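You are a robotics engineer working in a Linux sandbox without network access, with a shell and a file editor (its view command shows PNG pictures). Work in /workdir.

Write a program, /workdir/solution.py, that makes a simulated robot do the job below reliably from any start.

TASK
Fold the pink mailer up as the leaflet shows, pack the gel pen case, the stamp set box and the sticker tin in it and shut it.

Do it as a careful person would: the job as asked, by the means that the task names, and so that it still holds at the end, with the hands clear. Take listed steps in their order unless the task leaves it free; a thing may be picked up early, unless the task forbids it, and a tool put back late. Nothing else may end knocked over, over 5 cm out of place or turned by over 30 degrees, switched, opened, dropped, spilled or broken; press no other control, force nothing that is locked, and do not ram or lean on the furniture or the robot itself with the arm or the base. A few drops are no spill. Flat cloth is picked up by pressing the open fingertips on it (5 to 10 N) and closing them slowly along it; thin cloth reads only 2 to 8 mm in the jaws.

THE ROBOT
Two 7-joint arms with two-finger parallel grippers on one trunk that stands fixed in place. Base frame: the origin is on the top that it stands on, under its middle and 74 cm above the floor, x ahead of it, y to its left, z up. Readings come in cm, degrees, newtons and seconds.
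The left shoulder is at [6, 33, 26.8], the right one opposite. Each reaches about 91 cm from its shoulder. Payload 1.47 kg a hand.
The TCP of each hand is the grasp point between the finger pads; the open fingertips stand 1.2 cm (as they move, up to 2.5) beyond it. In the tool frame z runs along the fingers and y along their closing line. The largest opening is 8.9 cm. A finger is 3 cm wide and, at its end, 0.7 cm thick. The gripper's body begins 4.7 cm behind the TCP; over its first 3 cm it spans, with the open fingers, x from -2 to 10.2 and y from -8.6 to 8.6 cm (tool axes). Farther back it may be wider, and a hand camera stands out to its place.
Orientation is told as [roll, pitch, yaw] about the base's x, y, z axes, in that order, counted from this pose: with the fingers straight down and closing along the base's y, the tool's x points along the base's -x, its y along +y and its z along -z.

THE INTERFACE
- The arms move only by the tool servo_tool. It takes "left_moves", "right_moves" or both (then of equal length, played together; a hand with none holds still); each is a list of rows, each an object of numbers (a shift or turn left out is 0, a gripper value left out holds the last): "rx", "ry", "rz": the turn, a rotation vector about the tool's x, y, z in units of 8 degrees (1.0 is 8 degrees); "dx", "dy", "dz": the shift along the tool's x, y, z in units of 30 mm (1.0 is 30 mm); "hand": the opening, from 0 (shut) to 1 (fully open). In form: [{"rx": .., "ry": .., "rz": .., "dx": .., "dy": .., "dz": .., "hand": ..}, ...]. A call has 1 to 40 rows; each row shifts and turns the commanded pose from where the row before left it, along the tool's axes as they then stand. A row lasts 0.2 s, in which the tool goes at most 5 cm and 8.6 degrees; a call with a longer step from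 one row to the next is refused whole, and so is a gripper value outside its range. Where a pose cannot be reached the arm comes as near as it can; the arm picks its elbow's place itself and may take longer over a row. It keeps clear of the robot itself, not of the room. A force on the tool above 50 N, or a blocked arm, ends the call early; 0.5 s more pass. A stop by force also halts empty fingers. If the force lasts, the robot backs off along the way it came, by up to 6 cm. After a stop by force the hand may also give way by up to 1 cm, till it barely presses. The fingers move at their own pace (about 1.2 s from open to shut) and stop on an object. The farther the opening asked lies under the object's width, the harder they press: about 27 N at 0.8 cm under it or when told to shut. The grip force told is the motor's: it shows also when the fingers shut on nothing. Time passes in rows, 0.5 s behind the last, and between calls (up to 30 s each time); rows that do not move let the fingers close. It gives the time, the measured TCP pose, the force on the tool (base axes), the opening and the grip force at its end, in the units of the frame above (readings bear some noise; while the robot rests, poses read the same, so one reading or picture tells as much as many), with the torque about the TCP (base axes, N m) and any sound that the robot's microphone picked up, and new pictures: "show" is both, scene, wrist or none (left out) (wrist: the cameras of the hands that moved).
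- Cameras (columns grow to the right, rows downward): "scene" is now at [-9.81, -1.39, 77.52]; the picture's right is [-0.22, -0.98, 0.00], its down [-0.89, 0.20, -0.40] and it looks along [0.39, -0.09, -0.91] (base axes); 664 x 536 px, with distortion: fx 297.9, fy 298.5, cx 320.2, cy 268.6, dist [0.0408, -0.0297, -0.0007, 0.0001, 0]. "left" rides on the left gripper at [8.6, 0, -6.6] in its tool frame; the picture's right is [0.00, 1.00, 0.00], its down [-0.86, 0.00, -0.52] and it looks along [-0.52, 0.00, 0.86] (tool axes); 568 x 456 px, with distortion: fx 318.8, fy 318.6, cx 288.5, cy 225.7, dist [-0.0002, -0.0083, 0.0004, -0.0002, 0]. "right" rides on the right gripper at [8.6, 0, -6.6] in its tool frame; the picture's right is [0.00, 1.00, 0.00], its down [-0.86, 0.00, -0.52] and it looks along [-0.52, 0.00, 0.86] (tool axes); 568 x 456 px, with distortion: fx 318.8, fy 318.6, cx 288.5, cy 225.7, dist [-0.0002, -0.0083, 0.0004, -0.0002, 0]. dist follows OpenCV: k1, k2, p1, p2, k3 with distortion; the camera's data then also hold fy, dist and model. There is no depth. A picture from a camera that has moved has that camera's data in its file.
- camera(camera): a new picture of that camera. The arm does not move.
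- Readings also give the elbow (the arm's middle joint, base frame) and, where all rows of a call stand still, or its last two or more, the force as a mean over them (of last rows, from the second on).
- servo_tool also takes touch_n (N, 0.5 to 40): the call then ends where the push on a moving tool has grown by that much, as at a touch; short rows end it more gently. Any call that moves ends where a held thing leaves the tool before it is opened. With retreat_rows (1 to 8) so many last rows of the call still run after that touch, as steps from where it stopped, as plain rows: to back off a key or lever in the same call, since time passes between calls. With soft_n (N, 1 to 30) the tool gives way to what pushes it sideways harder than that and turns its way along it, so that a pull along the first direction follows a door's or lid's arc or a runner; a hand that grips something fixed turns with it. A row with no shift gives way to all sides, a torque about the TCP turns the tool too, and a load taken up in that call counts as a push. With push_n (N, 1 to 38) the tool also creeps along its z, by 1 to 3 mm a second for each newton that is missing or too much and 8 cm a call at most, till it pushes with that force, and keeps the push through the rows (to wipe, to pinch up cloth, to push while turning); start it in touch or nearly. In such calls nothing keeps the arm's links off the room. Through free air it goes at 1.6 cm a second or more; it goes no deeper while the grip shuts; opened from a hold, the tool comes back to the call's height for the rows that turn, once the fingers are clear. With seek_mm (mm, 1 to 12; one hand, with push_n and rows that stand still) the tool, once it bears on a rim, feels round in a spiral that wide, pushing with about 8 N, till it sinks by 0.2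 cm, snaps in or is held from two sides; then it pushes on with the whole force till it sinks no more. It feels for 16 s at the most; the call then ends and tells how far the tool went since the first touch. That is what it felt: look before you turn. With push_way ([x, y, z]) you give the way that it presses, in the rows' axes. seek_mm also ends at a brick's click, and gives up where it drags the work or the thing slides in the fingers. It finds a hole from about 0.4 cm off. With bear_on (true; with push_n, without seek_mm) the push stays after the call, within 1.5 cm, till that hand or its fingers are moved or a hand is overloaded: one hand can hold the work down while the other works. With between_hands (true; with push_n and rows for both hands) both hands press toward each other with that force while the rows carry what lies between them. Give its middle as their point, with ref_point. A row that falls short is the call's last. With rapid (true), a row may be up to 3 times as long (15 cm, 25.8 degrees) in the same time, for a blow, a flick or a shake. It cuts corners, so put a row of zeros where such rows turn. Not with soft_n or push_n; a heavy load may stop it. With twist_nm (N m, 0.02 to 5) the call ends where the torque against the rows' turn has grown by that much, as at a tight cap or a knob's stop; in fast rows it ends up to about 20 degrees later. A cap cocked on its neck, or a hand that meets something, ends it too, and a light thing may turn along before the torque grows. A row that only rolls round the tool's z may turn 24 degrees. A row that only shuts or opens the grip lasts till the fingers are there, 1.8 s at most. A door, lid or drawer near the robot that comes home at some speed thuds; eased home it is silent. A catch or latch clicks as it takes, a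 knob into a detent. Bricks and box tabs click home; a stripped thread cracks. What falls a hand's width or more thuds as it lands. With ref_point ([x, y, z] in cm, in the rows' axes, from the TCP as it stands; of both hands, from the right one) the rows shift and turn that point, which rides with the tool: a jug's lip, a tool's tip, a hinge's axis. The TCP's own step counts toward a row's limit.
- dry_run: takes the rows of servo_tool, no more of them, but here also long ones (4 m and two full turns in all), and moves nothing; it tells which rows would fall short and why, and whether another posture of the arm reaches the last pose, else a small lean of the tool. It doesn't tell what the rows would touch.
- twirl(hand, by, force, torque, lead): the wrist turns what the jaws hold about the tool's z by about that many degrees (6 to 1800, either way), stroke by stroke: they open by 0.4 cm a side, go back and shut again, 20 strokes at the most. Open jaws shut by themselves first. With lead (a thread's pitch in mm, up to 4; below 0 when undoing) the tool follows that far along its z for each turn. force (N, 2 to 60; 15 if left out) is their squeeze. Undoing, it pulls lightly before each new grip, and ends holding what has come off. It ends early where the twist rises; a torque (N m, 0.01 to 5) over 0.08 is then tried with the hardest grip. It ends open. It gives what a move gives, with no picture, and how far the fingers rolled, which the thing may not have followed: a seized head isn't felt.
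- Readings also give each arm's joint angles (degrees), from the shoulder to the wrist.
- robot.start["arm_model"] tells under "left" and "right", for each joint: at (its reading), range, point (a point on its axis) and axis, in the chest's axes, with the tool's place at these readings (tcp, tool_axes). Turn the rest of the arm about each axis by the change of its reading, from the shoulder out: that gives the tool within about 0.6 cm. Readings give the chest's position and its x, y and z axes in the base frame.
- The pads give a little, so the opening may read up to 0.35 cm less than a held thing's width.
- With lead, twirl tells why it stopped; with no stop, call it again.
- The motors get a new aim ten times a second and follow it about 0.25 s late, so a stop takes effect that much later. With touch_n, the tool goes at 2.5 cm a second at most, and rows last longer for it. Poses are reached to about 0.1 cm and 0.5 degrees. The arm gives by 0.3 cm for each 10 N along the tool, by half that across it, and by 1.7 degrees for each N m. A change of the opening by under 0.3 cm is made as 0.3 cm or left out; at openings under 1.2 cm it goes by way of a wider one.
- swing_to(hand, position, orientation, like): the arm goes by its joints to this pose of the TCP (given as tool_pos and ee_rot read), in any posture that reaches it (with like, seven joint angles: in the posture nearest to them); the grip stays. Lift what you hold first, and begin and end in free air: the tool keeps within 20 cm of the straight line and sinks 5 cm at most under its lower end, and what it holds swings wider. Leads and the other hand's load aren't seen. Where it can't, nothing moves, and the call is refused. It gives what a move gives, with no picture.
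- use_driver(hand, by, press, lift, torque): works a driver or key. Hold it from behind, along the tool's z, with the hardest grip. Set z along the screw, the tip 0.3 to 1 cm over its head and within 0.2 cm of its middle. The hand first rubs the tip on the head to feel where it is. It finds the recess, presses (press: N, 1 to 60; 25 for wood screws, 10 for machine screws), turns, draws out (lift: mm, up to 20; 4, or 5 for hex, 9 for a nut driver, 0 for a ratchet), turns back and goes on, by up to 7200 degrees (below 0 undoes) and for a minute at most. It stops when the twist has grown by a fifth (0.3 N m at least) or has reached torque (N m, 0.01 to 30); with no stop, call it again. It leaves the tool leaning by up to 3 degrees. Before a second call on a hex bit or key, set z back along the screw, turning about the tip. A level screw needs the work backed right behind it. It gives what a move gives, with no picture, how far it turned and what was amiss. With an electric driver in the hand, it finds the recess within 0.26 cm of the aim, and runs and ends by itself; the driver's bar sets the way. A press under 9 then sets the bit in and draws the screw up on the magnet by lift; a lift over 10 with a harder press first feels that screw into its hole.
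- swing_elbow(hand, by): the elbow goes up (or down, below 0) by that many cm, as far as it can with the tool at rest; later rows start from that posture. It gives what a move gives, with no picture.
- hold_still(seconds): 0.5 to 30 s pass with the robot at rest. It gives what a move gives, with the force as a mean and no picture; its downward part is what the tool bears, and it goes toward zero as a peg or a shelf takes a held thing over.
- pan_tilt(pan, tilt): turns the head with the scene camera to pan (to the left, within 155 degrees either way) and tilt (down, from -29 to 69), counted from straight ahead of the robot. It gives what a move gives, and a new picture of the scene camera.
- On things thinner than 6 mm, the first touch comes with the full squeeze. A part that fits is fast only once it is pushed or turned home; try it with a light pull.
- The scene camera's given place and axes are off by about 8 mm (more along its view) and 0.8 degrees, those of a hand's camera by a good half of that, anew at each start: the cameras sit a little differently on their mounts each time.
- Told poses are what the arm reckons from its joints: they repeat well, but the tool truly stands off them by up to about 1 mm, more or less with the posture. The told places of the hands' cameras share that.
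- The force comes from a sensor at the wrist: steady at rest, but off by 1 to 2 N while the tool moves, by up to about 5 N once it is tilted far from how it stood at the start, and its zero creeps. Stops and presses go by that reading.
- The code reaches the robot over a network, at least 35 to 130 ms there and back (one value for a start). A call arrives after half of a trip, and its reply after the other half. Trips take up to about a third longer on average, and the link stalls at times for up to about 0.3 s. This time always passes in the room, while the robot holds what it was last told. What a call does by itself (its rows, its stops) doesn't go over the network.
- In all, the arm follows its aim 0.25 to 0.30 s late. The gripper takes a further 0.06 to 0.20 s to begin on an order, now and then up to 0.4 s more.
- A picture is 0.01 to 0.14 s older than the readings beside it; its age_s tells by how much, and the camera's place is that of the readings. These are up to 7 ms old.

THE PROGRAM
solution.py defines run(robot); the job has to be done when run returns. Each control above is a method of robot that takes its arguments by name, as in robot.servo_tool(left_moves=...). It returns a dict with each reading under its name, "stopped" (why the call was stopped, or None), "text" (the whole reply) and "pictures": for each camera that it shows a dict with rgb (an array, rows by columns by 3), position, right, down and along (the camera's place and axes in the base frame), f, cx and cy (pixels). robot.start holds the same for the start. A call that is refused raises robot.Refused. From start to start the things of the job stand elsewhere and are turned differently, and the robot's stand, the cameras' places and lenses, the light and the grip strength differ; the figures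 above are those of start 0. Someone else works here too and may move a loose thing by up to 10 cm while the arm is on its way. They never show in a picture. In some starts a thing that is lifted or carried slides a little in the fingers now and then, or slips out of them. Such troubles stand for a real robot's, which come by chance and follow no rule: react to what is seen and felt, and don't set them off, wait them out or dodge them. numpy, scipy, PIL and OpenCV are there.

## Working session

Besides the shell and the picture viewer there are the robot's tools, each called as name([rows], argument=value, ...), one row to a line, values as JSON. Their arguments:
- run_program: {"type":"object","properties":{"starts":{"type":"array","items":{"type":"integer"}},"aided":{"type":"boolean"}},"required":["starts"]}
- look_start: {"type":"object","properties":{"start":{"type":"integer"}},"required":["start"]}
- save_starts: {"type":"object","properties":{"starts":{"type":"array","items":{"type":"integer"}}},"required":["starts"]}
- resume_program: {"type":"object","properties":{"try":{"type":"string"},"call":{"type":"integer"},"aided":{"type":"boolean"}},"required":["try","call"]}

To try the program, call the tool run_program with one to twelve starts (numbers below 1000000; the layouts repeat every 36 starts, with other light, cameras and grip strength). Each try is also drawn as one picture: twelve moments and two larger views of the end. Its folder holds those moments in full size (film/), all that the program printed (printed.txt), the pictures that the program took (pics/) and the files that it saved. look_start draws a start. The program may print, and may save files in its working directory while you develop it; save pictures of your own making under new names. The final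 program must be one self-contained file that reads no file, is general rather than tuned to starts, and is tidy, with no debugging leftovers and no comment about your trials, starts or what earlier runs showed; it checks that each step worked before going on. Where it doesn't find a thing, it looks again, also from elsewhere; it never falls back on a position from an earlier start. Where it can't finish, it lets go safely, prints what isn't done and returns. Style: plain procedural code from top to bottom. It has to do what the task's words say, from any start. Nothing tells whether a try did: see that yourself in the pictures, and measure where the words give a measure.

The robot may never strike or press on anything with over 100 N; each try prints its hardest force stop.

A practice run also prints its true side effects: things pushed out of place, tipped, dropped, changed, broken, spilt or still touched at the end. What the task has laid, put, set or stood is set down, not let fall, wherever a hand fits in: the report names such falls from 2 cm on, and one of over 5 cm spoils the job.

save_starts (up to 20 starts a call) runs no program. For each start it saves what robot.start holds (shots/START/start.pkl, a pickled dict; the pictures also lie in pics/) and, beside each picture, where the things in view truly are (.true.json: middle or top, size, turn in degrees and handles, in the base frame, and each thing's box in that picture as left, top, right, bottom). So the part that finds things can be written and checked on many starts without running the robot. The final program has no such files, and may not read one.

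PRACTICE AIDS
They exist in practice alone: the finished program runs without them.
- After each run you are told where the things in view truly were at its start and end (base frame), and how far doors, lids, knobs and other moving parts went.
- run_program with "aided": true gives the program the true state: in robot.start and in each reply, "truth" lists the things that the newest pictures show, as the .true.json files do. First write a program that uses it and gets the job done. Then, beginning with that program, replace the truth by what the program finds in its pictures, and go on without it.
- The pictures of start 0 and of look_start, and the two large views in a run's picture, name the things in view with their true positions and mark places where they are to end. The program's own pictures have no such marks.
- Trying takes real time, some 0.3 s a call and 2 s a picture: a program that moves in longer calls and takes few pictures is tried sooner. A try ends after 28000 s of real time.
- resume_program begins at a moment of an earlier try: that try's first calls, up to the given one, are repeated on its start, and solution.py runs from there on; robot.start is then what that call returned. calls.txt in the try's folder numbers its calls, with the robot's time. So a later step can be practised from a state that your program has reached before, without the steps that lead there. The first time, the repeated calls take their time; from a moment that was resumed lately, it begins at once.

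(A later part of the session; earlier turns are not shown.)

```bash
cd /workdir; cat src/a_core.py src/b_arm.py
```

```text
import re

import numpy as np
import cv2
from scipy import ndimage
from scipy.spatial.transform import Rotation

# Lengths are in cm, angles in degrees, forces in newtons. A pose is a 4 x 4 matrix.
HANDS = ('left', 'right')
SIDE = {'left': 1, 'right': -1}
OTHER = {'left': 'right', 'right': 'left'}
X, Y, Z = np.eye(3)
FULL = 8.88
TOOL_DOWN = np.diag([-1.0, 1.0, -1.0])
STATE = {'clicks': 0, 'mount': {hand: np.zeros(6) for hand in HANDS}, 'folds': {}, 'items': {}}


class Trouble(Exception):
    """A step has failed and cannot be made good."""


# ---------------------------------------------------------------- geometry

def sin(a):
    return np.sin(np.radians(a))


def cos(a):
    return np.cos(np.radians(a))


def unit(v):
    return np.asarray(v, float) / np.linalg.norm(v)


def turn(axis, angle):
    return Rotation.from_rotvec(np.radians(angle) * np.asarray(axis, float)).as_matrix()


def pose(position, axes=np.eye(3)):
    T = np.eye(4)
    T[:3, :3] = axes
    T[:3, 3] = position
    return T


def shift(x=0.0, y=0.0, z=0.0):
    return pose([x, y, z])


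def about(point, axis, angle):
    """The turn about an axis through a point."""
    R = turn(axis, angle)
    return pose(np.asarray(point, float) - R @ point, R)


def flat_pose(x, y, yaw, z=0.0):
    return pose([x, y, z], turn(Z, yaw))


def yaw_of(T):
    return np.degrees(np.arctan2(T[1, 0], T[0, 0]))


def apply(T, points):
    return np.asarray(points, float) @ T[:3, :3].T + T[:3, 3]


def carried(frames, points):
    """Points as they lie in each of many frames."""
    return np.einsum('nij,kj->nki', frames[:, :3, :3], np.asarray(points, float)) + frames[:, None, :3, 3]


def inverse(T):
    return pose(-T[:3, :3].T @ T[:3, 3], T[:3, :3].T)


def tool_axes(wrist_side, camera_side):
    """Tool axes with the wrist and the camera towards the given sides of the fingertips."""
    z = -unit(wrist_side)
    x = unit(camera_side - z * np.dot(camera_side, z))
    return np.column_stack([x, np.cross(z, x), z])


def tip_length(width):
    """How far the fingertips stand beyond the TCP at this opening."""
    return np.sqrt(5.5 ** 2 - (width / 2 - 0.9) ** 2) - 3.0


def fingers_at(point, axes, width=0.0, spot=(0.0, 0.0)):
    """The waypoint (pose, opening) that puts a spot (tool x, y) of the fingertips' plane on a point."""
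    return pose(np.asarray(point, float) - axes @ [spot[0], spot[1], tip_length(width)], axes), width


def placed(T, waypoints):
    return [(T @ P, width) for P, width in waypoints]


# ---------------------------------------------------------------- moving

def measured(hand):
    reply = STATE['reply']
    axes = Rotation.from_euler('xyz', reply[hand + '_ee_rot'], degrees=True).as_matrix() @ TOOL_DOWN
    return pose(reply[hand + '_tool_pos'], axes)


def force(hand):
    return np.array(STATE['reply'][hand + '_wrist_force'], float)


def opening(hand):
    return STATE['reply'][hand + '_gripper_width']


def joints(hand):
    return np.array(STATE['reply'][hand + '_joint angles'], float)


def aim(hand):
    """The waypoint that the hand was last told."""
    return STATE['aim'][hand]


def take_measured_aim(hand):
    STATE['aim'][hand] = measured(hand), STATE['aim'][hand][1]


def split_into_rows(ways, step, swivel):
    """Waypoints for every row, per hand, from the hands' aims along their ways."""
    last = {hand: aim(hand) for hand in ways}
    rows = {hand: [] for hand in ways}
    for targets in zip(*ways.values()):
        legs = {}
        for hand, (T, width) in zip(ways, targets):
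            start = last[hand][0]
            legs[hand] = T[:3, 3] - start[:3, 3], Rotation.from_matrix(start[:3, :3].T @ T[:3, :3]).as_rotvec(), width
        count = int(max(max(1, np.ceil(np.linalg.norm(d) / step - 1e-6), np.ceil(np.degrees(np.linalg.norm(r)) / swivel - 1e-6))
                        for d, r, _ in legs.values()))
        for hand, (d, r, width) in legs.items():
            start, start_width = last[hand]
            for k in np.arange(1, count + 1) / count:
                axes = start[:3, :3] @ Rotation.from_rotvec(k * r).as_matrix()
                rows[hand].append((pose(start[:3, 3] + k * d, axes), start_width + k * (width - start_width)))
            last[hand] = rows[hand][-1]
    return rows


def row_between(a, b):
    step = inverse(a[0]) @ b[0]
    values = np.r_[step[:3, 3] / 3.0, Rotation.from_matrix(step[:3, :3]).as_rotvec(degrees=True) / 8.0]
    row = dict(zip(('dx', 'dy', 'dz', 'rx', 'ry', 'rz'), map(float, values)))
    if abs(a[1] - b[1]) > 1e-6:
        row['hand'] = float(np.clip(b[1] / FULL, 0, 1))
    return row


def take_reply(reply):
    STATE['reply'] = reply
    STATE['clicks'] += sum(line.count('click') for line in reply['text'].splitlines() if line.startswith('heard'))
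    return reply


def move_hands(ways, step=3.0, swivel=8.0, carrying=False, resumes=3, **options):
    """Takes one or both hands along their waypoints. Tells whether they got to the end."""
    rows = split_into_rows(ways, step, swivel)
    count = len(next(iter(rows.values())))
    for first in range(0, count, 40):
        moves = {}
        for hand in rows:
            part = [aim(hand)] + rows[hand][first:first + 40]
            moves[hand + '_moves'] = [row_between(a, b) for a, b in zip(part, part[1:])]
            STATE['aim'][hand] = part[-1]
        reply = take_reply(STATE['robot'].servo_tool(**moves, **options))
        if reply['stopped']:
            note('stopped:', reply['stopped'])
            # A stop drops the aims of both hands. One for card that parts from the fingers does no harm.
            row = re.search(r'row (\d+)', reply['stopped'])
            at = min(first + (int(row.group(1)) if row else 40), count) - 1
            rest = {hand: rows.get(hand, [aim(hand)] * count)[at:] for hand in HANDS}
            for hand in HANDS:
                STATE['aim'][hand] = measured(hand), rest[hand][0][1]
            if carrying or not resumes or 'left the tool' not in reply['stopped']:
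                return False
            return move_hands(rest, step, swivel, resumes=resumes - 1, **options)
        short = [hand for hand in rows if pose_gap(measured(hand), aim(hand)[0]) > 2.5]
        for hand in short:
            note('short:', hand, round(pose_gap(measured(hand), aim(hand)[0]), 1), joints(hand), [l for l in reply['text'].splitlines() if not l.startswith(('left_', 'right_', 'chest', 'head', 'time', 'truth'))])
            take_measured_aim(hand)
        if short:
            return False
    return True


def pose_gap(A, B):
    """The distance between two poses, a degree counting as 0.2 cm."""
    step = inverse(A) @ B
    return np.linalg.norm(step[:3, 3]) + 0.2 * np.degrees(Rotation.from_matrix(step[:3, :3]).magnitude())


def move(hand, way, step=3.0, swivel=8.0, **options):
    return move_hands({hand: way}, step, swivel, **options)


def nudge(hand, offset, step=3.0, **options):
    T, width = aim(hand)
    return move(hand, [(pose(offset) @ T, width)], step, **options)


def grip(hand, width):
    """Opens or shuts the fingers and gives the opening that they reach."""
    STATE['aim'][hand] = aim(hand)[0], width
    if take_reply(STATE['robot'].servo_tool(**{hand + '_moves': [{'hand': float(width / FULL)}, {'dx': 0.0}]}))['stopped']:
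        note('grip stopped', STATE['reply']['stopped'])
        aims = {h: [aim(h)] * 4 for h in HANDS}
        for h in HANDS:
            take_measured_aim(h)
        move_hands(aims)
    return opening(hand)


def wait(seconds):
    take_reply(STATE['robot'].hold_still(seconds=float(seconds)))


def press_down(hand, push):
    """Lowers a hand that hovers just over something until it bears on it with this force."""
    zero = force(hand)[2]
    nudge(hand, -0.7 * Z, 0.35)
    for _ in range(6):
        missing = push - (force(hand)[2] - zero)
        if missing < 0.15 * push:
            return True
        nudge(hand, -np.clip(missing / 30, 0.1, 0.6) * Z, 0.3)
    return False


# ---------------------------------------------------------------- the arms' reach

SHORTEST, LONGEST = 11.5, 62.0


def load_arms(start):
    chest = pose(start['chest position'], np.array(start['chest axes']).T)
    STATE['arms'] = {}
    for hand in HANDS:
        model = start['arm_model'][hand]
        axes = np.array([unit(a) for a in model['axis']]) @ chest[:3, :3].T
        cross = np.array([np.cross(np.eye(3), a) for a in axes])
        tool = chest @ pose(model['tcp'], Rotation.from_matrix(np.array(model['tool_axes']).T).as_matrix())
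        STATE['arms'][hand] = dict(at=np.array(model['at']), range=np.array(model['range']), axes=axes, cross=cross,
                                   cross2=cross @ cross, points=apply(chest, model['point']), tool=tool)


def forward(hand, angles):
    """The tool's pose and the joints' points and axes at these joint angles."""
    arm = STATE['arms'][hand]
    change = np.radians(angles - arm['at'])[:, None, None]
    turns = np.eye(3) + np.sin(change) * arm['cross'] + (1 - np.cos(change)) * arm['cross2']
    R, p, points, axes = np.eye(3), np.zeros(3), np.empty((7, 3)), np.empty((7, 3))
    for i in range(7):
        points[i], axes[i] = R @ arm['points'][i] + p, R @ arm['axes'][i]
        R = R @ turns[i]
        p = points[i] - R @ arm['points'][i]
    return pose(p, R) @ arm['tool'], points, axes


def solve_joints(hand, T, angles, rounds=40, settle=0):
    """Joint angles near the given ones that reach a pose, or None. The first `settle` rounds also ease the posture."""
    low, high = (STATE['arms'][hand]['range'] + [4, -4]).T
    for k in range(rounds):
        now, points, axes = forward(hand, angles)
        error = np.r_[T[:3, 3] - now[:3, 3], 25 * cv2.Rodrigues(T[:3, :3] @ now[:3, :3].T)[0].ravel()]
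        size = np.linalg.norm(error)
        if size < 0.1 and k >= settle:
            return angles
        J = np.vstack([np.cross(axes, now[:3, 3] - points).T, 25 * axes.T])
        J_inv = J.T @ np.linalg.inv(J @ J.T + 2.0 * np.eye(6))
        change = J_inv @ error * min(1, 12 / (size + 1e-9))
        if k < settle:
            ease = -0.3 * ((2 * angles - low - high) / (high - low)) ** 5 - np.radians(angles) * [0, 0, 0.1, 0, 0.03, 0, 0]
            change += ease - J_inv @ (J @ ease)
        angles = np.clip(angles + np.degrees(change), low, high)
    return None


def strain(hand, angles):
    low, high = STATE['arms'][hand]['range'].T
    return np.sum(((2 * angles - low - high) / (high - low)) ** 6) + np.radians(angles) ** 2 @ [0, 0, 0.3, 0, 0.05, 0, 0]


def posture_for(hand, T):
    """Easy joint angles for a pose, or None."""
    arm = STATE['arms'][hand]
    wrist = apply(T, [0, 0, -25]) - arm['points'][0]
    bearing = np.degrees(np.arctan2(wrist[1], wrist[0])) * np.sign(arm['axes'][0][2])
    found = []
    for twist, bend in ((0, 70), (70, 70), (-70, 70), (0, -20)):
        for roll in (-100, 100):
            found.append(solve_joints(hand, T, np.array([bearing, 10, 0, 90, twist, bend, roll], float), 60, 35))
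    return min((angles for angles in found if angles is not None), key=lambda angles: strain(hand, angles), default=None)


def swing(hand, waypoint):
    """Goes by the joints to a waypoint in free air, in an easy posture."""
    T, width = waypoint
    angles = posture_for(hand, T)
    if angles is None:
        note('no posture', hand, T[:3, 3])
        return False
    orientation = Rotation.from_matrix(T[:3, :3] @ TOOL_DOWN).as_euler('xyz', degrees=True)
    try:
        take_reply(STATE['robot'].swing_to(hand=hand, position=T[:3, 3].tolist(), orientation=orientation.tolist(), like=angles.tolist()))
    except STATE['robot'].Refused as why:
        note('swing refused', hand, why)
        return False
    if STATE['reply']['stopped'] or pose_gap(measured(hand), T) > 1.0:
        note('swing stopped', STATE['reply']['stopped'])
        take_measured_aim(hand)
        return False
    STATE['aim'][hand] = T, aim(hand)[1]
    return True


def untwist(hand):
    """Where a free arm has wound itself into a strained posture, swings it into an easy one, high over the table."""
    here, now = aim(hand), strain(hand, joints(hand))
    if now < 1.0:
        return
    above = eased(hand, (shift(z=max(40 - here[0][2, 3], 0)) @ here[0], here[1]))
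    angles = posture_for(hand, above[0])
    if angles is not None and strain(hand, angles) < now - 0.7:
        note('untwist', hand, joints(hand).round(), angles.round())
        move(hand, [above], 4.5)
        swing(hand, above)
        move(hand, [here], 4.5)


def shoulder(hand):
    return STATE['arms'][hand]['points'][0]


def stretch(hand, T):
    """How far the middle of the wrist is from the shoulder, for one pose of the tool or for many."""
    z = T[..., :3, 2]
    line = T[..., :3, 3] - 26.9 * z - shoulder(hand)
    along = np.sum(line * z, axis=-1)
    return np.hypot(along, np.linalg.norm(line - along[..., None] * z, axis=-1) - 7.6)


def wrist_roll(hand, T):
    """How far the camera's side is turned from the way that the arm points."""
    out = T[..., :2, 3] - 26.9 * T[..., :2, 2] - shoulder(hand)[:2]
    return (np.degrees(np.arctan2(T[..., 1, 0], T[..., 0, 0]) - np.arctan2(out[..., 1], out[..., 0])) + 180) % 360 - 180


def eased(hand, waypoint):
    """The waypoint, with the wrist leaning towards the shoulder as far as the arm's length asks."""
    T, width = waypoint
    tips = apply(T, [0, 0, tip_length(width)])
    for _ in range(90):
        if stretch(hand, T) <= LONGEST:
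            break
        T = about(tips, unit(np.cross(shoulder(hand) - tips, T[:3, 2])), 0.5) @ T
    return T, width


def polar(hand, T, roll):
    """A pose as seen from the shoulder: bearing, distance, height, the camera's roll (near the given one) and the lean."""
    x, y, z = T[:3, 3] - shoulder(hand) * [1, 1, 0]
    bearing = np.degrees(np.arctan2(y, x))
    axis = np.cross(-Z, T[:3, 2])
    lean = axis / np.sinc(np.arccos(np.clip(-T[2, 2], -1, 1)) / np.pi)
    heading = yaw_of(Rotation.from_rotvec(-lean).as_matrix() @ T[:3, :3])
    return np.array([bearing, np.hypot(x, y), z, roll + (heading - bearing - roll + 180) % 360 - 180, *lean[:2]])


def round_shoulder(hand, start, end, height=0.0):
    """A way between two waypoints that goes round the shoulder, no lower than a height."""
    roll = wrist_roll(hand, start[0])
    if abs(roll) > 120 and pose_gap(start[0], measured(hand)) < 3:
        roll = SIDE[hand] * joints(hand)[6]
    ends = np.array([polar(hand, start[0], roll), polar(hand, end[0], wrist_roll(hand, end[0]))])
    ends[:, 2] = np.maximum(ends[:, 2], height)
    count = 2 + int(np.max(np.abs(ends[1] - ends[0])[:4] / [12, 12, 12, 30]))
    way = []
    for bearing, distance, z, roll, *lean in np.linspace(*ends, count):
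        axes = Rotation.from_rotvec([*lean, 0]).as_matrix() @ turn(Z, bearing + roll + 180) @ TOOL_DOWN
        way.append(eased(hand, (pose(shoulder(hand) * [1, 1, 0] + [distance * cos(bearing), distance * sin(bearing), z], axes), end[1])))
    return way + [end] if pose_gap(way[-1][0], end[0]) > 0.1 else way


def travel(hand, waypoint, height=0.0, step=4.5, carrying=False):
    """Takes a hand through free air to a waypoint, no lower than a height on the way."""
    way = round_shoulder(hand, aim(hand), waypoint, height)
    if move(hand, way, step, 8.4, carrying=carrying):
        return True
    above = max(way[-2:], key=lambda w: w[0][2, 3]) if height else waypoint
    return not STATE['reply']['stopped'] and swing(hand, above) and move(hand, [waypoint], step, carrying=carrying)


def hand_balls(width):
    """Balls (middle in the tool's frame, radius) that cover a hand and its wrist."""
    tip = tip_length(width)
    fingers = [(x, s * (width / 2 + y), tip - z, r) for s in (1, -1)
               for x, y, z, r in ((0.8, 0.3, 0.7, 1.0), (-0.8, 0.3, 0.7, 1.0), (0, 0.6, 2.2, 1.7), (0, 1.0, 4.2, 1.8), (0, 2.6, 6.3, 2.0))]
    return np.array(fingers + [(0, 0, -6.5, 2.8), (0, 4.5, -7.5, 2.4), (0, -4.5, -7.5, 2.4), (8.8, 0, -6.8, 3.0), (6, 0, -10, 3.0),
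                               (-3.5, 0, -10.6, 3.0), (0, 0, -11.5, 5.0), (0, 0, -17, 4.8), (0, 0, -22, 4.8), (0, 0, -27, 5.2)])


def robot_balls(hand):
    """Balls in the base frame that cover an arm as it stands."""
    balls = hand_balls(opening(hand))
    _, points, _ = forward(hand, joints(hand))
    chain = [points[0] * [1, 1, 0], points[0], points[3], points[5], points[6]]
    links = [np.r_[p, 6.5] for a, b in zip(chain, chain[1:]) for p in np.linspace(a, b, 8)]
    return np.vstack([np.c_[apply(measured(hand), balls[:, :3]), balls[:, 3]], links])
```

```bash
cd /workdir; cat src/c_blank.py src/d_sight.py
```

```text
# ---------------------------------------------------------------- the mailer
# Its frame lies on the table under the middle of its floor: x to the front wall, y to the left.

CARD = 0.3
HALF_DEPTH, HALF_WIDTH, WALL = 5.75, 9.58, 6.65
EAR_HINGE, WING_HINGE, LID_HINGE, TUCK_HINGE = 9.25, 8.42, -12.49, -23.65


def both_halves(half):
    return half + [(x, -y) for x, y in half[::-1]]


def list_panels():
    """Per panel, as the blank lies flat: its parent, a point of its crease, the way it extends and its outline."""
    panels = {
        'floor': (None, None, None, both_halves([(5.75, 9.58), (-5.75, 9.58)])),
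        'front': ('floor', (5.75, 0), (1, 0), both_halves([(12.4, 9.25), (5.75, 9.25)])),
        'back': ('floor', (-5.75, 0), (-1, 0), both_halves([(-5.75, 9.25), (LID_HINGE, 9.25)])),
        'lid': ('back', (LID_HINGE, 0), (-1, 0), both_halves([(LID_HINGE, 8.42), (TUCK_HINGE, 8.42)])),
        'tuck': ('lid', (TUCK_HINGE, 0), (-1, 0), both_halves([(TUCK_HINGE, 8.0), (-27.7, 8.0), (-29.15, 7.4), (-29.78, 6.0)]))}
    ear = [(6.03, 9.25), (12.2, 9.25), (12.2, 11.7), (10.7, 14.55), (6.03, 14.55)]
    for hand, s in SIDE.items():
        for name, parent, crease, outline in (
                ('front ear', 'front', EAR_HINGE, ear),
                ('back ear', 'back', EAR_HINGE, [(-x, y) for x, y in ear]),
                ('outer', 'floor', 9.58, [(5.9, 9.58), (5.9, 16.28), (-5.9, 16.28), (-5.9, 9.58)]),
                ('top', hand + ' outer', 16.28, [(5.45, 16.28), (5.45, 16.97), (-5.45, 16.97), (-5.45, 16.28)]),
                ('inner', hand + ' top', 16.97, [(5.45, 16.97), (5.2, 23.45), (-5.2, 23.45), (-5.45, 16.97)]),
                ('wing', 'lid', WING_HINGE, [(-12.7, 8.42), (-13.35, 10.3), (-15.0, 12.5), (-17.6, 14.22), (-20.95, 14.22), (-23.0, 8.42)])):
            panels[hand + ' ' + name] = parent, (0, s * crease), (0, s), [(x, s * y) for x, y in outline]
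    return panels


PANELS = list_panels()


def panel_poses(folds):
    """Where each panel has gone from the flat blank, given the creases' angles."""
    poses = {}
    for name, (parent, crease, way, _) in PANELS.items():
        if parent is None:
            poses[name] = np.eye(4)
        elif folds.get(name):
            poses[name] = poses[parent] @ about([*crease, CARD / 2], np.cross([*way, 0], Z), folds[name])
        else:
            poses[name] = poses[parent]
    return poses


# ---------------------------------------------------------------- seeing

POST = np.array([(-7, 0, z, 5.0) for z in range(0, 45, 4)])
MOUNT_DOUBT = np.array([0.4, 0.4, 0.7, 0.45, 0.45, 0.45])


def take_picture(hand):
    picture = dict(STATE['robot'].camera(camera=hand)['pictures'][hand], hand=hand)
    picture['balls'] = np.vstack([robot_balls(h) for h in HANDS] + [POST])
    return prepared(picture)


def prepared(picture):
    """The picture with its tints (red and blue against green), its pinkness and the part that the robot leaves free."""
    rgb = cv2.GaussianBlur(picture['rgb'].astype(np.float32), (0, 0), 0.7)
    logs = np.log(rgb + 10)
    red, blue = logs[..., 0] - logs[..., 1], logs[..., 2] - logs[..., 1]
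    pink = np.clip(np.minimum(red + blue, 2 * (red - blue)), 0, 0.6) * np.clip((rgb[..., 0] - 30) / 35, 0, 1)
    free = np.ones(pink.shape, np.uint8)
    balls = picture['balls']
    depths = apply(inverse(camera_pose(picture)), balls[:, :3])[:, 2]
    for pixel, radius, depth in zip(project(picture, balls[:, :3]), balls[:, 3], depths):
        if depth > 2 * radius:
            cv2.circle(free, tuple(int(c) for c in pixel), int(picture['f'] * radius / depth), 0, -1)
    return dict(picture, red=red, blue=blue, light=rgb.mean(-1), pink=pink, free=free.astype(np.float32))


def camera_pose(picture, mount=None):
    """The camera's pose: as told, and corrected for the way it sits on its mount."""
    mount = STATE['mount'][picture['hand']] if mount is None else mount
    told = pose(picture['position'], np.column_stack([picture['right'], picture['down'], picture['along']]))
    return told @ pose(mount[:3], Rotation.from_rotvec(mount[3:], degrees=True).as_matrix())


def project(picture, points, mount=None):
    p = apply(inverse(camera_pose(picture, mount)), points)
    x, y = np.moveaxis(p[..., :2] / np.maximum(p[..., 2:], 0.5), -1, 0)
    k1, k2, p1, p2, k3 = picture['dist']
    r2 = np.minimum(x * x + y * y, 2.0)
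    gain = 1 + r2 * (k1 + r2 * (k2 + r2 * k3))
    near = r2 < 2.0
    return np.stack([picture['cx'] + picture['f'] * (x * gain + near * (2 * p1 * x * y + p2 * (r2 + 2 * x * x))),
                     picture['cy'] + picture['fy'] * (y * gain + near * (2 * p2 * x * y + p1 * (r2 + 2 * y * y)))], -1)


def sample(image, pixels):
    pixels = np.clip(pixels, -100, 2000).astype(np.float32)
    return cv2.remap(image, pixels[..., 0], pixels[..., 1], cv2.INTER_LINEAR)


def plane(corner, size, cell, z):
    """The points of a level grid; rows run along x and columns along y."""
    x, y = np.meshgrid(*[c + np.arange(0, s, cell) for c, s in zip(corner, size)], indexing='ij')
    return np.stack([x, y, np.full_like(x, z, float)], -1)


def stencil(outlines, yaw, cell, reach):
    """A mask of outlines turned by an angle, with their origin in its middle."""
    half = int(reach / cell)
    mask = np.zeros((2 * half + 1,) * 2, np.uint8)
    for corners in outlines:
        corners = np.asarray(corners, float)[:, :2] @ turn(Z, yaw)[:2, :2].T / cell + half
        cv2.fillPoly(mask, [np.round(corners[:, ::-1] * 16).astype(np.int32)], 255, cv2.LINE_AA, 4)
    return mask.astype(np.float32) / 255


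def correlate(grid, mask):
    return cv2.filter2D(grid.astype(np.float32), -1, mask, borderType=cv2.BORDER_CONSTANT)


def list_rim_points():
    """Points along the panels' edges: the panel's number, the point and one a little outside it."""
    rows = []
    for number, panel in enumerate(PANELS.values()):
        corners = np.array(panel[3], float)
        for a, b in zip(corners, np.roll(corners, -1, 0)):
            out = unit([b[1] - a[1], a[0] - b[0]])
            out *= np.sign(out @ (a + b - 2 * corners.mean(0)))
            count = int(np.linalg.norm(b - a) / 0.6)
            along = unit(b - a)
            for share in (np.arange(count) + 0.5) / max(count, 1):
                p = a + share * (b - a)
                rows.append([number, *p, CARD / 2, *(p + 0.2 * along), CARD / 2, *(p + 0.2 * out), CARD / 2])
    rows = np.array(rows)
    return rows[:, 0].astype(int), rows[:, 1:].reshape(-1, 3, 3)


RIM_PANEL, RIM_POINTS = list_rim_points()


def rim_points(B, folds):
    poses = (B @ np.array(list(panel_poses(folds).values())))[RIM_PANEL]
    return np.einsum('nij,nkj->nki', poses[:, :3, :3], RIM_POINTS) + poses[:, None, :3, 3]


def silhouette(picture, B, folds, mount=None):
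    mask = np.zeros(picture['pink'].shape, np.uint8)
    for name, T in panel_poses(folds).items():
        corners = project(picture, apply(B @ T, [(x, y, CARD / 2) for x, y in PANELS[name][3]]), mount)
        cv2.fillPoly(mask, [np.round(np.clip(corners, -2000, 2000) * 16).astype(np.int32)], 1, cv2.LINE_8, 4)
    return mask.astype(np.float32)


def outline(picture, B, folds, mount=None):
    """The rim points that lie on the model's outline in a picture: their numbers, places, normals and pixels to the cm."""
    points = rim_points(B, folds)
    at, along, out = np.moveaxis(project(picture, points, mount), 1, 0)
    normal = (along - at)[:, ::-1] * [1, -1]
    normal /= np.linalg.norm(normal, axis=1, keepdims=True) + 1e-9
    normal *= np.sign(np.sum(normal * (out - at), 1, keepdims=True))
    scale = picture['f'] / np.linalg.norm(points[:, 0] - picture['position'], axis=1, keepdims=True)
    across = at[:, None] + normal[:, None] * (scale * [-0.5, 0.3, 0.55, 0.9])[..., None]
    inside = sample(silhouette(picture, B, folds, mount), across) > 0.5
    chosen = np.flatnonzero(inside[:, 0] & ~inside[:, 1:].any(1) & (sample(picture['free'], across).min(1) > 0.99))
    return chosen, at[chosen], normal[chosen], scale[chosen]


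def match_edges(picture, B, folds, mount, reach):
    """Pairs the model's outline with pink edges up to a distance away.
    Gives the rim points' numbers, their normals, the edges' places in the picture, and how many were looked for."""
    chosen, at, normal, scale = outline(picture, B, folds, mount)
    if not len(chosen):
        return chosen, normal, at, 0
    steps = np.arange(-int(reach * scale.max()) - 4, int(reach * scale.max()) + 5)
    line = at[:, None] + normal[:, None] * steps[:, None]
    profile = sample(picture['pink'], line)
    drop = (profile[:, :-4] + profile[:, 1:-3] - profile[:, 3:-1] - profile[:, 4:]) / 2
    steps = steps[2:-2]
    worth = np.minimum(drop, 0.2 + 0.2 * drop) * (1 - 0.5 * (steps / (reach * scale + 1)) ** 2) * (sample(picture['free'], line)[:, 2:-2] > 0.99)
    best = np.clip(np.argmax(worth, 1), 1, len(steps) - 2)
    rows = np.arange(len(best))
    before, peak, after = (drop[rows, best + k] for k in (-1, 0, 1))
    offset = steps[best] + np.clip(0.5 * (after - before) / np.maximum(2 * peak - before - after, 1e-3), -1.5, 1.5)
    good = (peak > 0.13) & (worth[rows, best] > 0.07)
    return chosen[good], normal[good], (at + normal * offset[:, None])[good], len(chosen)


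def fit_mailer(pictures, B, folds, loose=(), calibrate=False, reaches=(2.0, 1.2, 0.7, 0.4, 0.3)):
    """Fits the mailer's pose, its loose creases and perhaps the cameras' mounts to the outline in pictures.
    Gives the pose, the creases' angles, the mounts and the share of the outline that agrees."""
    count = 3 + len(loose)
    doubt = np.r_[3.0, 3.0, 10.0, [15.0] * len(loose), np.tile(MOUNT_DOUBT, 2 * calibrate)]
    values = np.r_[np.zeros(count), [m for hand in HANDS for m in STATE['mount'][hand]] * calibrate]

    def model(values):
        mounts = dict(zip(HANDS, values[count:].reshape(2, 6))) if calibrate else STATE['mount']
        return B @ flat_pose(*values[:3]), dict(folds, **{n: folds.get(n, 0) + v for n, v in zip(loose, values[3:])}), mounts

    def misses(values):
        now, angles, mounts = model(values)
        points = rim_points(now, angles)[:, 0]
        return np.concatenate([np.sum((project(p, points[chosen], mounts[p['hand']]) - edges) * normal, 1)
                               for p, (chosen, normal, edges, _) in zip(pictures, matches)])

    for reach in reaches:
        now, angles, mounts = model(values)
        matches = [match_edges(p, now, angles, mounts[p['hand']], reach) for p in pictures]
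        for _ in range(3):
            miss = misses(values)
            J = np.array([misses(values + 0.01 * e) - miss for e in np.eye(len(values))]).T / 0.01
            weight = 0.4 / (1 + (miss / (4.0 * reach)) ** 2) ** 2
            values = values - np.linalg.solve(J.T * weight @ J + np.diag(doubt ** -2), J.T * weight @ miss + values / doubt ** 2)
    looked = sum(m[3] for m in matches)
    return (*model(values), np.sum(np.abs(misses(values)) < 2.0) / max(looked, 40))


def search_mailer(picture, B, folds):
    """The pose near B at which the mailer's outline best parts pink from the rest of a picture."""
    chosen = outline(picture, B, folds)[0]
    if not len(chosen):
        return B
    points = rim_points(np.eye(4), folds)[chosen]
    frames = np.array([B @ flat_pose(x, y, yaw) for x in np.arange(-12, 13, 1.5) for y in np.arange(-12, 13, 1.5) for yaw in range(-42, 43, 7)])
    inner, outer = (sample(np.minimum(picture['pink'], 0.3), project(picture, carried(frames, points[:, 0] + k * (points[:, 2] - points[:, 0]))))
                    for k in (-5, 5))
    return frames[np.argmax(np.mean(inner - outer, 1))]


# ---------------------------------------------------------------- the map of the table

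MAP_CORNER, MAP_SIZE = np.array([-20.0, -110.0]), (120, 220)
BLANK_OUTLINES = [panel[3] for panel in PANELS.values()]


def map_layers(pictures):
    """Per square centimetre of the table's plane: whether it is seen, pink, dark or of the table's colour."""
    grid = plane(MAP_CORNER - 0.25, MAP_SIZE, 0.5, 0.0)
    nearest = np.full(grid.shape[:2], np.inf)
    layers = np.zeros(grid.shape[:2] + (4,), np.float32)
    for picture in pictures:
        pixels = project(picture, grid)
        red, blue, light, pink, free = (sample(picture[name], pixels) for name in ('red', 'blue', 'light', 'pink', 'free'))
        seen = free > 0.99
        bright = np.percentile(light[seen], 90)
        plain = seen & (light > 0.6 * bright) & (pink < 0.2)
        table = (np.hypot(red - np.median(red[plain]), 0.7 * (blue - np.median(blue[plain]))) < 0.11) & (light > 0.35 * bright)
        distance = np.where(seen, np.linalg.norm(grid - picture['position'], axis=-1), np.inf)
        layers[distance < nearest] = np.stack([seen, pink > 0.25, light < 0.3 * bright, table], -1)[distance < nearest]
        nearest = np.minimum(nearest, distance)
    return np.moveaxis(cv2.resize(layers, MAP_SIZE[::-1], interpolation=cv2.INTER_AREA), -1, 0)


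def find_blank(pictures):
    """The flat blank's rough pose in the pictures, or None."""
    seen, pink, dark, table = map_layers(pictures)
    best = 0, None
    for yaw in range(-180, 180, 4):
        inner = stencil(BLANK_OUTLINES, yaw, 1.0, 35)
        around = cv2.dilate(inner, np.ones((5, 5))) - inner
        score = (correlate(pink - (seen - pink), inner) - correlate(pink, around)) / inner.sum()
        cell = np.unravel_index(np.argmax(score), score.shape)
        if score[cell] > best[0]:
            best = score[cell], flat_pose(*(MAP_CORNER + cell), yaw)
    return best[1] if best[0] > 0.4 else None


# ---------------------------------------------------------------- the things to pack

# Their length, width and height, and their tint (red, blue) against the table.
ITEMS = {'gel pen case': ((13.5, 4.0, 1.6), (-0.75, 0.0)),
         'stamp set box': ((9.5, 4.8, 1.7), (0.0, -0.7)),
         'sticker tin': ((7.0, 4.5, 1.6), (0.1, 0.45))}
BOARD = 0.6


def oblong(length, width):
    return both_halves([(length / 2, width / 2), (-length / 2, width / 2)])


def find_item(picture, name, corner, size, cell, base=BOARD, yaws=range(0, 180, 6)):
    """Looks in a part of the table for an item's white label in its coloured rim. Gives how well it fits, and its pose."""
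    (length, width, height), tint = ITEMS[name]
    pixels = project(picture, plane(corner, size, cell, base + height))
    red, blue, light, free = (sample(picture[layer], pixels) for layer in ('red', 'blue', 'light', 'free'))
    tints = np.stack([red - 0.11, blue + 0.16], -1)
    along, aside = tints @ unit(tint), np.abs(tints @ unit([-tint[1], tint[0]]))
    colour = np.clip((along - 1.5 * np.maximum(aside - 0.12, 0)) / np.linalg.norm(tint), 0, 1) * free
    white = np.clip(1.3 - np.linalg.norm(tints, axis=-1) / np.linalg.norm(tint), 0, 1) * np.clip(light / 90, 0, 1) * free
    scores = []
    for yaw in yaws:
        whole, label, halo = (stencil([oblong(*s)], yaw, cell, length / 2 + 2) for s in (
            (length, width), (0.72 * length, 0.56 * width), (length + 3, width + 3)))
        rim, halo = (whole - label) / np.sum(whole - label), (halo - whole) / np.sum(halo - whole)
        label /= label.sum()
        scores.append(np.minimum(correlate(colour, rim - 0.6 * label - 0.4 * halo), correlate(white, label - 0.4 * rim)) * 0.5
                      + correlate(colour, rim - 0.6 * label - 0.4 * halo) * 0.5)
    scores = np.array(scores)
    k, i, j = np.unravel_index(np.argmax(scores), scores.shape)
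    return scores[k, i, j], flat_pose(corner[0] + i * cell, corner[1] + j * cell, yaws[k], base)
```

```bash
cd /workdir; cat src/e_ways.py src/f_plan.py
```

```text
# ---------------------------------------------------------------- the hands' ways round the mailer
# A way is a list of waypoints in the mailer's frame, for the left hand. The right hand takes its mirror image.

MIRROR = np.diag([1.0, -1.0, 1.0, 1.0])
RIM, LIFTED = 7.0, 75
HINGE = np.array([-HALF_DEPTH, 0, 6.89])


def sided(hand, way):
    return way if hand == 'left' else [(MIRROR @ T @ MIRROR, width) for T, width in way]


def leaning(lean, camera=X, ahead=0.0):
    """Tool axes with the wrist leaning out to the side, and perhaps a little to the front."""
    return turn(Y, ahead) @ tool_axes(Z * cos(lean) + Y * sin(lean), camera)


def pokes(points, lean=52, ahead=0.0):
    """Shut fingers that come in from the side."""
    return [fingers_at(point, leaning(lean, X, ahead)) for point in points]


def prop(point, axes):
    """Shut fingers with their lowest corner on a point."""
    return fingers_at(point, axes, 0.0, -np.sign(np.round(axes[2, :2], 3)) * [1.4, 0.6])


def pad(x, y, z, tilt, width=FULL, lean=0.0):
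    """The front finger's tip on a point, the hand closing across the front wall."""
    axes = leaning(lean, Y, tilt)
    return fingers_at([x, y, z], axes, width, (0, width / 2 * np.sign(axes[0, 1])))


def front_pinch(y=4.0, z=3.0, width=0.0, angle=90):
    """Fingers on either side of the front wall, which stands at an angle."""
    T, _ = fingers_at([HALF_DEPTH, y, z], leaning(15, Y), max(width, CARD))
    return about([HALF_DEPTH, 0, CARD / 2], Y, 90 - angle) @ T, width


def straddle(x, y, z, width):
    """Fingers on either side of a side wall."""
    return fingers_at([x, y, z], leaning(0, X, 4), width)


def roller(y, z, lean, width):
    """The inner finger's tip on a point, the hand closing across a side wall."""
    axes = leaning(lean, X, 4)
    return fingers_at([0.5, y, z], axes, width, (0, -np.sign(axes[1, 1]) * width / 2))


def on_rim(y, z):
    return fingers_at([0, y, z], leaning(20, Y), FULL, (-1.5, 0))


def edges(points, y=2.0, edge=-1, ahead=6):
    """The rear (-1) or front (1) lower corner of shut fingers on points (x, z)."""
    axes = leaning(50, X, ahead)
    return [fingers_at([x, y, z], axes, 0.0, (1.5 * edge, -0.65 * np.sign(axes[2, 1]))) for x, z in points]


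LOOKOUT = pokes([(6, 17, 22)], 25)
WING_VIEW, LID_VIEW = pokes([(-6, 21, 19)], 42), pokes([(0, 22, 15)], 50)
OVERLOOK = [fingers_at([-4, 11, 24], leaning(15, -Y))]
ON_FLOOR = fingers_at([0, 0, CARD], leaning(0), 7.0)


def lifting_way(y):
    """The front finger goes under the half raised front wall, carries its edge up and ends astride the wall."""
    y = min(y + 5, 4)
    way = [pad(13.5, y, 2, 15), pad(13, y, 0.25, 15)]
    for angle in (8, 16, 24, 32, 42, 52, 62, 73):
        x, z = HALF_DEPTH + 0.15 * sin(angle) + WALL * cos(angle), 0.15 - 0.15 * cos(angle) + WALL * sin(angle)
        bite, lag = np.interp(angle, [32, 50], [0.5, 0.1]), np.interp(angle, [8, 42, 73], [0.7, 0.9, 3.4])
        late = np.interp(angle, [42, 73], [0, 1])
        way.append(pad(x - bite - lag * sin(15) / cos(15), y + late * (4 - y), max(0.25, z - lag), 15, lean=15 * late))
    return way + [pad(6.75, 4, 2.85, 15, 1.5, 15), front_pinch(angle=LIFTED)]


def tipped(angle):
    """How the front wall moves when the floor is tipped over the back crease and the wall is kept nearly upright."""
    return (shift(z=-np.interp(angle, [60, 90], [0, 0.15])) @ about([-HALF_DEPTH, 0, CARD / 2], -Y, angle)
            @ about([HALF_DEPTH, 0, CARD / 2], -Y, min(5, angle / 9) - angle))


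def ear_way(end, wall, up):
    """Round an ear of the front (1) or back (-1) wall, which stands at an angle, folding it in."""
    sweep = [(-2.6 if end > 0 else -3.3, 13.3), (1.0, 13.1), (3.5, 11.6), (5.2, 9.6), (5.0, 7.5), (4.0, 5.9), (2.9, 5.2)]
    return pokes([(end * (HALF_DEPTH + up * cos(wall) - inside * sin(wall)), y,
                   CARD / 2 + up * sin(wall) + max(0, inside - 1.5) * cos(wall)) for inside, y in sweep])


TO_FRONT_EAR = pokes([(8.4, 16, 11)])
TO_BACK_EAR = pokes([(1, 6, 3), (0, 9, 3.5), (0, 12, 5), (-1, 17.5, 4), (-9.5, 17.5, 3)])
FROM_BACK_EAR = pokes([(-2, 5.4, 3), (-1.2, 5.4, 9), (0, 17.5, 11)])
RIGHTING_BACK = pokes([(-15, 17.5, 12), (-15, 12.8, 12), (-6, 12.8, 13.5), (-11, 12.8, 13.5), (-11, 17.5, 13.5), (0, 17.5, 13)])
UNDER_SIDE = [roller(26, 11, 42, 0), roller(25, 2.8, 42, 0), roller(21.6, 2.8, 42, 0)]
SIDE_UP = [roller(9.7 + 12.3 * cos(a), 12.3 * sin(a), 43, np.interp(a, [10, 85], [0, 5.0])) for a in (25, 40, 55, 70, 85)]
SIDE_OVER = [roller(*row) for row in (
    (9.0, 11.0, 40, 5.0), (7.4, 10.0, 30, 4.8), (6.6, 8.8, 20, 4.6), (6.5, 7.0, 10, 4.5), (6.5, 5.8, 0, 4.4), (6.5, 4.2, 0, 3.9),
    (6.5, 2.3, 0, 3.5), *[(9.8 - width, 2.3, 0, width) for width in np.arange(3.1, 1.2, -0.3)], (8.75, 2.3, 0, 1.0))]


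def wing_way(lid):
    """Round a wing of the lid, which leans forward by an angle, folding it in; and the way out again.
    The push begins low down and far out, where it bends the wing's crease sooner than the lid's."""
    sweep = [(7, 19, 5.6), (-3.6, 19, 2.7), (-3.6, 12.5, 2.7), (0, 12.5, 2.7), (1.8, 11.7, 2.9), (3.2, 10.5, 3.8), (4.6, 8.6, 5.0),
             (4.8, 6.3, 5.6), (3.6, 4.6, 5.6), (2.0, 3.8, 5.6)]
    out = [(5.7, 4.5, 5.6), (8.2, 7, 5.6), (8.7, 17, 5.6)]
    return [pokes(apply(about(HINGE, Y, lid), HINGE + part)) for part in (sweep, out)]


def bending_way():
    """Against the lid's inside, bending it back."""
    spots = [apply(about(HINGE, Y, angle), HINGE + [1.7, 3.8, 6.5]) for angle in (0, -20, -40, -62)]
    return pokes([(1, 15, 14), (0, 3.8, 13.4)] + spots, ahead=18)


def lid_spot(lid, along):
    """A point (x, z) on the lid's outside."""
    return apply(about(HINGE, Y, lid), HINGE + [-CARD / 2, 0, along])[::2]


TUCK_BEND = edges([(9.7, 7.3), (9.7, 4.5), (9.7, 1.8), (8.9, 2.6), (8.0, 4.0), (6.9, 5.8), (5.8, 7.4), (4.4, 7.8)])
TUCK_ROUND = edges([(6.5, 7.6), (10, 8), (10.5, 14), (6.3, 14.5)])
TUCK_IN = edges([(6.3, 12), (5.6, 10.9), (4.5, 10.6), (3.1, 10.7), (3.3, 9.6), (3.8, 8.4), (4.3, 7.5)])
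LID_HOME = edges([lid_spot(a, 10) for a in (58, 70, 78, 85, 90, 91.5)], 2, 1, 0)


def item_grasp(end, lean):
    """Fingers across an item, in the frame under its middle, with the camera over one end and the wrist leaning to the other."""
    axes = tool_axes(Z * cos(lean) - end * X * sin(lean), end * X)
    return pose([0, 0, 0.4 + 1.5 * sin(lean)], axes)


# ---------------------------------------------------------------- choosing where to work

COLUMNS = np.array([(6.0, 33.0, 6.3), (6.0, -33.0, 6.3), (-7.0, 0.0, 5.5)])
COARSE_HAND = np.array([(0, 0, 1.2, 1.6), (0, 3, -6.5, 3.2), (0, -3, -6.5, 3.2), (8.8, 0, -6.8, 3.0), (0, 0, -13, 5.5), (0, 0, -25, 5.2)])
STEPS = np.array([1.5, 1.5, 6.0])


def map_room(pictures, B):
    """Notes how far each spot of the table is from its edge and from the low and the tall things on it."""
    seen, pink, dark, table = (layer > 0.5 for layer in map_layers(pictures))
    cells = plane(MAP_CORNER, MAP_SIZE, 1.0, 0.0)
    blank = np.zeros(seen.shape, np.uint8)
    for corners in BLANK_OUTLINES:
        cv2.fillPoly(blank, [np.round(apply(B, [(*p, 0) for p in corners])[:, 1::-1] - MAP_CORNER[::-1]).astype(np.int32)], 1)
    parts, _ = ndimage.label(ndimage.binary_opening(seen & ~dark, iterations=2))
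    top = parts == np.bincount(parts[(blank > 0) & (parts > 0)]).argmax()
    hull = cv2.convexHull(np.argwhere(ndimage.binary_opening(top & table, iterations=1))[:, ::-1].astype(np.int32))
    top = cv2.fillPoly(np.zeros_like(blank), [hull], 1) > 0
    things = ndimage.binary_opening(top & seen & ~table & ~dark & ~ndimage.binary_dilation(blank, iterations=3), np.ones((2, 2)))
    low = np.min([np.linalg.norm(cells - I[:3, 3], axis=-1) for I in STATE['items'].values()], 0) < 12
    STATE['room'] = {'table': ndimage.distance_transform_edt(top) - ndimage.distance_transform_edt(~top)}
    for name, mask in (('low', things & low), ('tall', things & ~low)):
        mask[0, 0] = True
        mask = ndimage.binary_fill_holes(ndimage.binary_closing(mask, iterations=2) | mask)
        STATE['room'][name] = ndimage.distance_transform_edt(~mask) - ndimage.distance_transform_edt(mask)


def room(name, points):
    cells = (points[..., :2] - MAP_CORNER).reshape(-1, 2).T
    return ndimage.map_coordinates(STATE['room'][name], cells, order=1, mode='nearest').reshape(points.shape[:-1])


def column_gap(points):
    return np.min([np.hypot(points[..., 0] - x, points[..., 1] - y) - radius for x, y, radius in COLUMNS], 0)


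def leeway(hand, frames, way):
    """For each frame, the least room (cm) that the arm has along a way: to its limits, the robot and the things around."""
    least = np.full(len(frames), np.inf)
    radii = COARSE_HAND[:, 3]
    for T, _ in way:
        poses = frames @ T
        length, balls = stretch(hand, poses), carried(poses, COARSE_HAND[:, :3])
        gaps = [column_gap(balls) - radii - 3] + [np.hypot(np.maximum(room(name, balls), 0), np.maximum(balls[..., 2] - top, 0)) - radii + 1.5
                                                   for name, top in (('low', 1.5), ('tall', 8))]
        least = np.min([least, LONGEST + 1 - length, length - SHORTEST, (174 - np.abs(wrist_roll(hand, poses))) / 5, *np.min(gaps, 2)], 0)
    return least


def worry(gap, wanted=3.0):
    return np.maximum(wanted - gap, 0) ** 2 + 25 * np.maximum(-gap, 0)


def unease(hand, frames, way):
    return worry(leeway(hand, frames, sided(hand, way)))


def lying_points(names):
    """Points round the edges of those panels whose names hold one of these words."""
    numbers = [number for number, name in enumerate(PANELS) if any(word in name for word in names)]
    return RIM_POINTS[np.isin(RIM_PANEL, numbers), 0][::6]


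def crowding(frames, names):
    """How badly these panels, lying flat, would run into things, or the floor over the table's edge."""
    points = carried(frames, lying_points(names))
    corners = carried(frames, [(*corner, 0) for corner in PANELS['floor'][3]])
    return 2 * worry(np.minimum(room('low', points), room('tall', points)).min(1) - 0.5, 2.0) + worry(room('table', corners).min(1), 2.0)


def lifting_choices():
    """Props on the floor for the helping hand, each with the place, nearly in line, where the leading hand pushes on the front edge."""
    return [(prop([-3.7, y, CARD], turn(Z, back) @ leaning(lean)), 3.5 - y)
            for lean in (35, 48) for y in (4.5, 8.0, 1.0) for back in (30, 5, 55)]


def tipping_choices():
    """Props on the back wall for the helping hand."""
    return [prop([-10.5, y, CARD], turn(Z, back) @ leaning(lean, -Y)) for lean, back, y in ((40, 45, 5), (48, 30, 6), (48, 12, 7.5))]


def lifting_unease(lead, frames):
    leading = {y: unease(lead, frames, [pad(13, y, 0, 3), lifting_way(y)[0], front_pinch(angle=LIFTED)]) for y in (2.5, -1.0, -4.5)}
    return np.array([unease(OTHER[lead], frames, [spot]) + leading[y] + 0.2 * k for k, (spot, y) in enumerate(lifting_choices())])


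def tipping_unease(lead, frames):
    way = [(tipped(angle) @ front_pinch()[0], 0) for angle in (0, 90, 138)]
    swept = column_gap(carried(frames, lying_points(('tuck', 'wing', 'back ear', 'inner')))).min(1)
    return (np.array([unease(OTHER[lead], frames, [spot]) + k for k, spot in enumerate(tipping_choices())])
            + unease(lead, frames, way) + worry(swept - 0.5, 2.0))


def walls_unease(lead, frames):
    both = ear_way(1, 90, 3)[::6] + TO_BACK_EAR[-1:] + [UNDER_SIDE[1], SIDE_UP[-1], SIDE_OVER[-1]]
    return unease(lead, frames, both + [front_pinch(), bending_way()[-1]]) + unease(OTHER[lead], frames, both + RIGHTING_BACK[:1])


def grasps():
    return [item_grasp(end, lean) for lean in (0, 20) for end in (1, -1)]


def grasp_leeway(hand, frames):
    """For each grasp and each frame of an item, the room that the arm has, less a toll for leaning."""
    return np.array([leeway(hand, frames, [(shift(z=z) @ G @ shift(z=-2), 0) for z in (3, 12)]) - (k >= 2) for k, G in enumerate(grasps())])


def closing_unease(lead, frames):
    total = unease(lead, frames, [front_pinch(2), wing_way(-15)[0][1], TUCK_BEND[2], LID_HOME[-1]])
    total += unease(OTHER[lead], frames, [wing_way(-15)[0][1], on_rim(9.1, RIM)])
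    putting = {hand: grasp_leeway(hand, frames @ flat_pose(0, 0, 90)).reshape(2, 2, -1).max(1) for hand in HANDS}
    for I in STATE['items'].values():
        taking = {hand: grasp_leeway(hand, I[None]).reshape(2, 2, 1).max(1) for hand in HANDS}
        total += worry(np.max([np.minimum(taking[hand], putting[hand]) for hand in HANDS], (0, 1))) / 2
        x, y, _ = np.einsum('nji,nj->in', frames[:, :3, :3], I[:3, 3] - frames[:, :3, 3])
        total += worry(np.hypot(np.maximum(np.abs(x + 3) - 8.5, 0), np.maximum(np.abs(y) - 14.2, 0)) - 7, 5.0) / 3
    return total


def grid_round(B, turns=11):
    """Poses of the mailer round its present one."""
    offsets = np.stack(np.meshgrid(*[np.arange(-n, n + 1) for n in (16, 22, turns)], indexing='ij'), -1)
    spots = offsets * STEPS + [B[0, 3], B[1, 3], yaw_of(B)]
    frames = np.tile(np.eye(4), (spots.size // 3, 1, 1))
    frames[:, :2, 3] = spots.reshape(-1, 3)[:, :2]
    frames[:, :3, :3] = Rotation.from_euler('z', spots.reshape(-1, 3)[:, 2:], degrees=True).as_matrix()
    return spots, frames


def cheapest_path(spots, toll, cost):
    """The poses from the grid's middle to where the cost, with the tolls on the way there, is least."""
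    toll, cost = toll.reshape(spots.shape[:3]), cost.reshape(spots.shape[:3])
    start = tuple(np.array(toll.shape) // 2)
    strides = 0.1 * np.linalg.norm(np.indices((3, 3, 3)) - 1, axis=0)
    total = np.full(toll.shape, 1e9)
    total[start] = 0.0
    for _ in range(60):
        total = np.minimum(total, ndimage.grey_erosion(total, structure=-strides, mode='nearest') + toll)
    cell = np.unravel_index(np.argmin(total + cost + 2 * (total > 0)), total.shape)
    STATE['planned'] = round(total[cell], 1), round(cost[cell], 1)  # dev
    path = [spots[cell]]
    padded = np.pad(total, 1, constant_values=1e9)
    while cell != start:
        near = padded[tuple(slice(c, c + 3) for c in cell)] + strides
        near[1, 1, 1] = 1e9
        cell = tuple(np.array(cell) + np.unravel_index(np.argmin(near), near.shape) - 1)
        path.append(spots[cell])
    path = np.array(path[::-1])
    path[1:-1] = (path[:-2] + path[1:-1] + path[2:]) / 3
    return [flat_pose(*spot) for spot in path[1:]]


FLAT, WALLED, FORMED = ('floor', 'outer', 'inner', 'back', 'wing', 'tuck'), ('floor', 'outer', 'inner'), ('floor',)


def plan_slide(lead, lying):
    """Where to slide the mailer by its front wall for the next stage, with an eye on the later ones."""
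    spots, frames = grid_round(STATE['box'])
    crowded = crowding(frames, lying)
    cost = closing_unease(lead, frames)
    if lying != FORMED:
        cost = 0.2 * np.minimum(cost, 30) + walls_unease(lead, frames)
    if lying == FLAT:
        cost = 0.2 * np.minimum(cost, 30) + tipping_unease(lead, frames).min(0)
    x, y, yaw = spots.reshape(-1, 3).T
    askew = ((yaw - 5 * SIDE[lead]) / 25) ** 2 + (np.maximum(33 - x, 0) / 5) ** 2 + (np.maximum(np.abs(y) - 30, 0) / 12) ** 2
    pinch = front_pinch(angle=LIFTED if lying == FLAT else 90)
    return cheapest_path(spots, 0.05 * (crowded + unease(lead, frames, [pinch])), cost + crowded + askew)




def starting_unease(lead, frames):
    return lifting_unease(lead, frames).min(0) + unease(OTHER[lead], frames, LOOKOUT) / 8 + 6 * (SIDE[lead] * frames[:, 1, 3] < 0)


def plan_drag(hand):
    """Where to drag the flat blank so that both hands get at it. Dragging does not turn it."""
    spots, frames = grid_round(STATE['box'], 0)
    crowded = crowding(frames, FLAT)
    cost = np.min([starting_unease(lead, frames) for lead in HANDS], 0)
    return cheapest_path(spots, 0.1 * (crowded + unease(hand, frames, [ON_FLOOR])), cost + crowded)
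```

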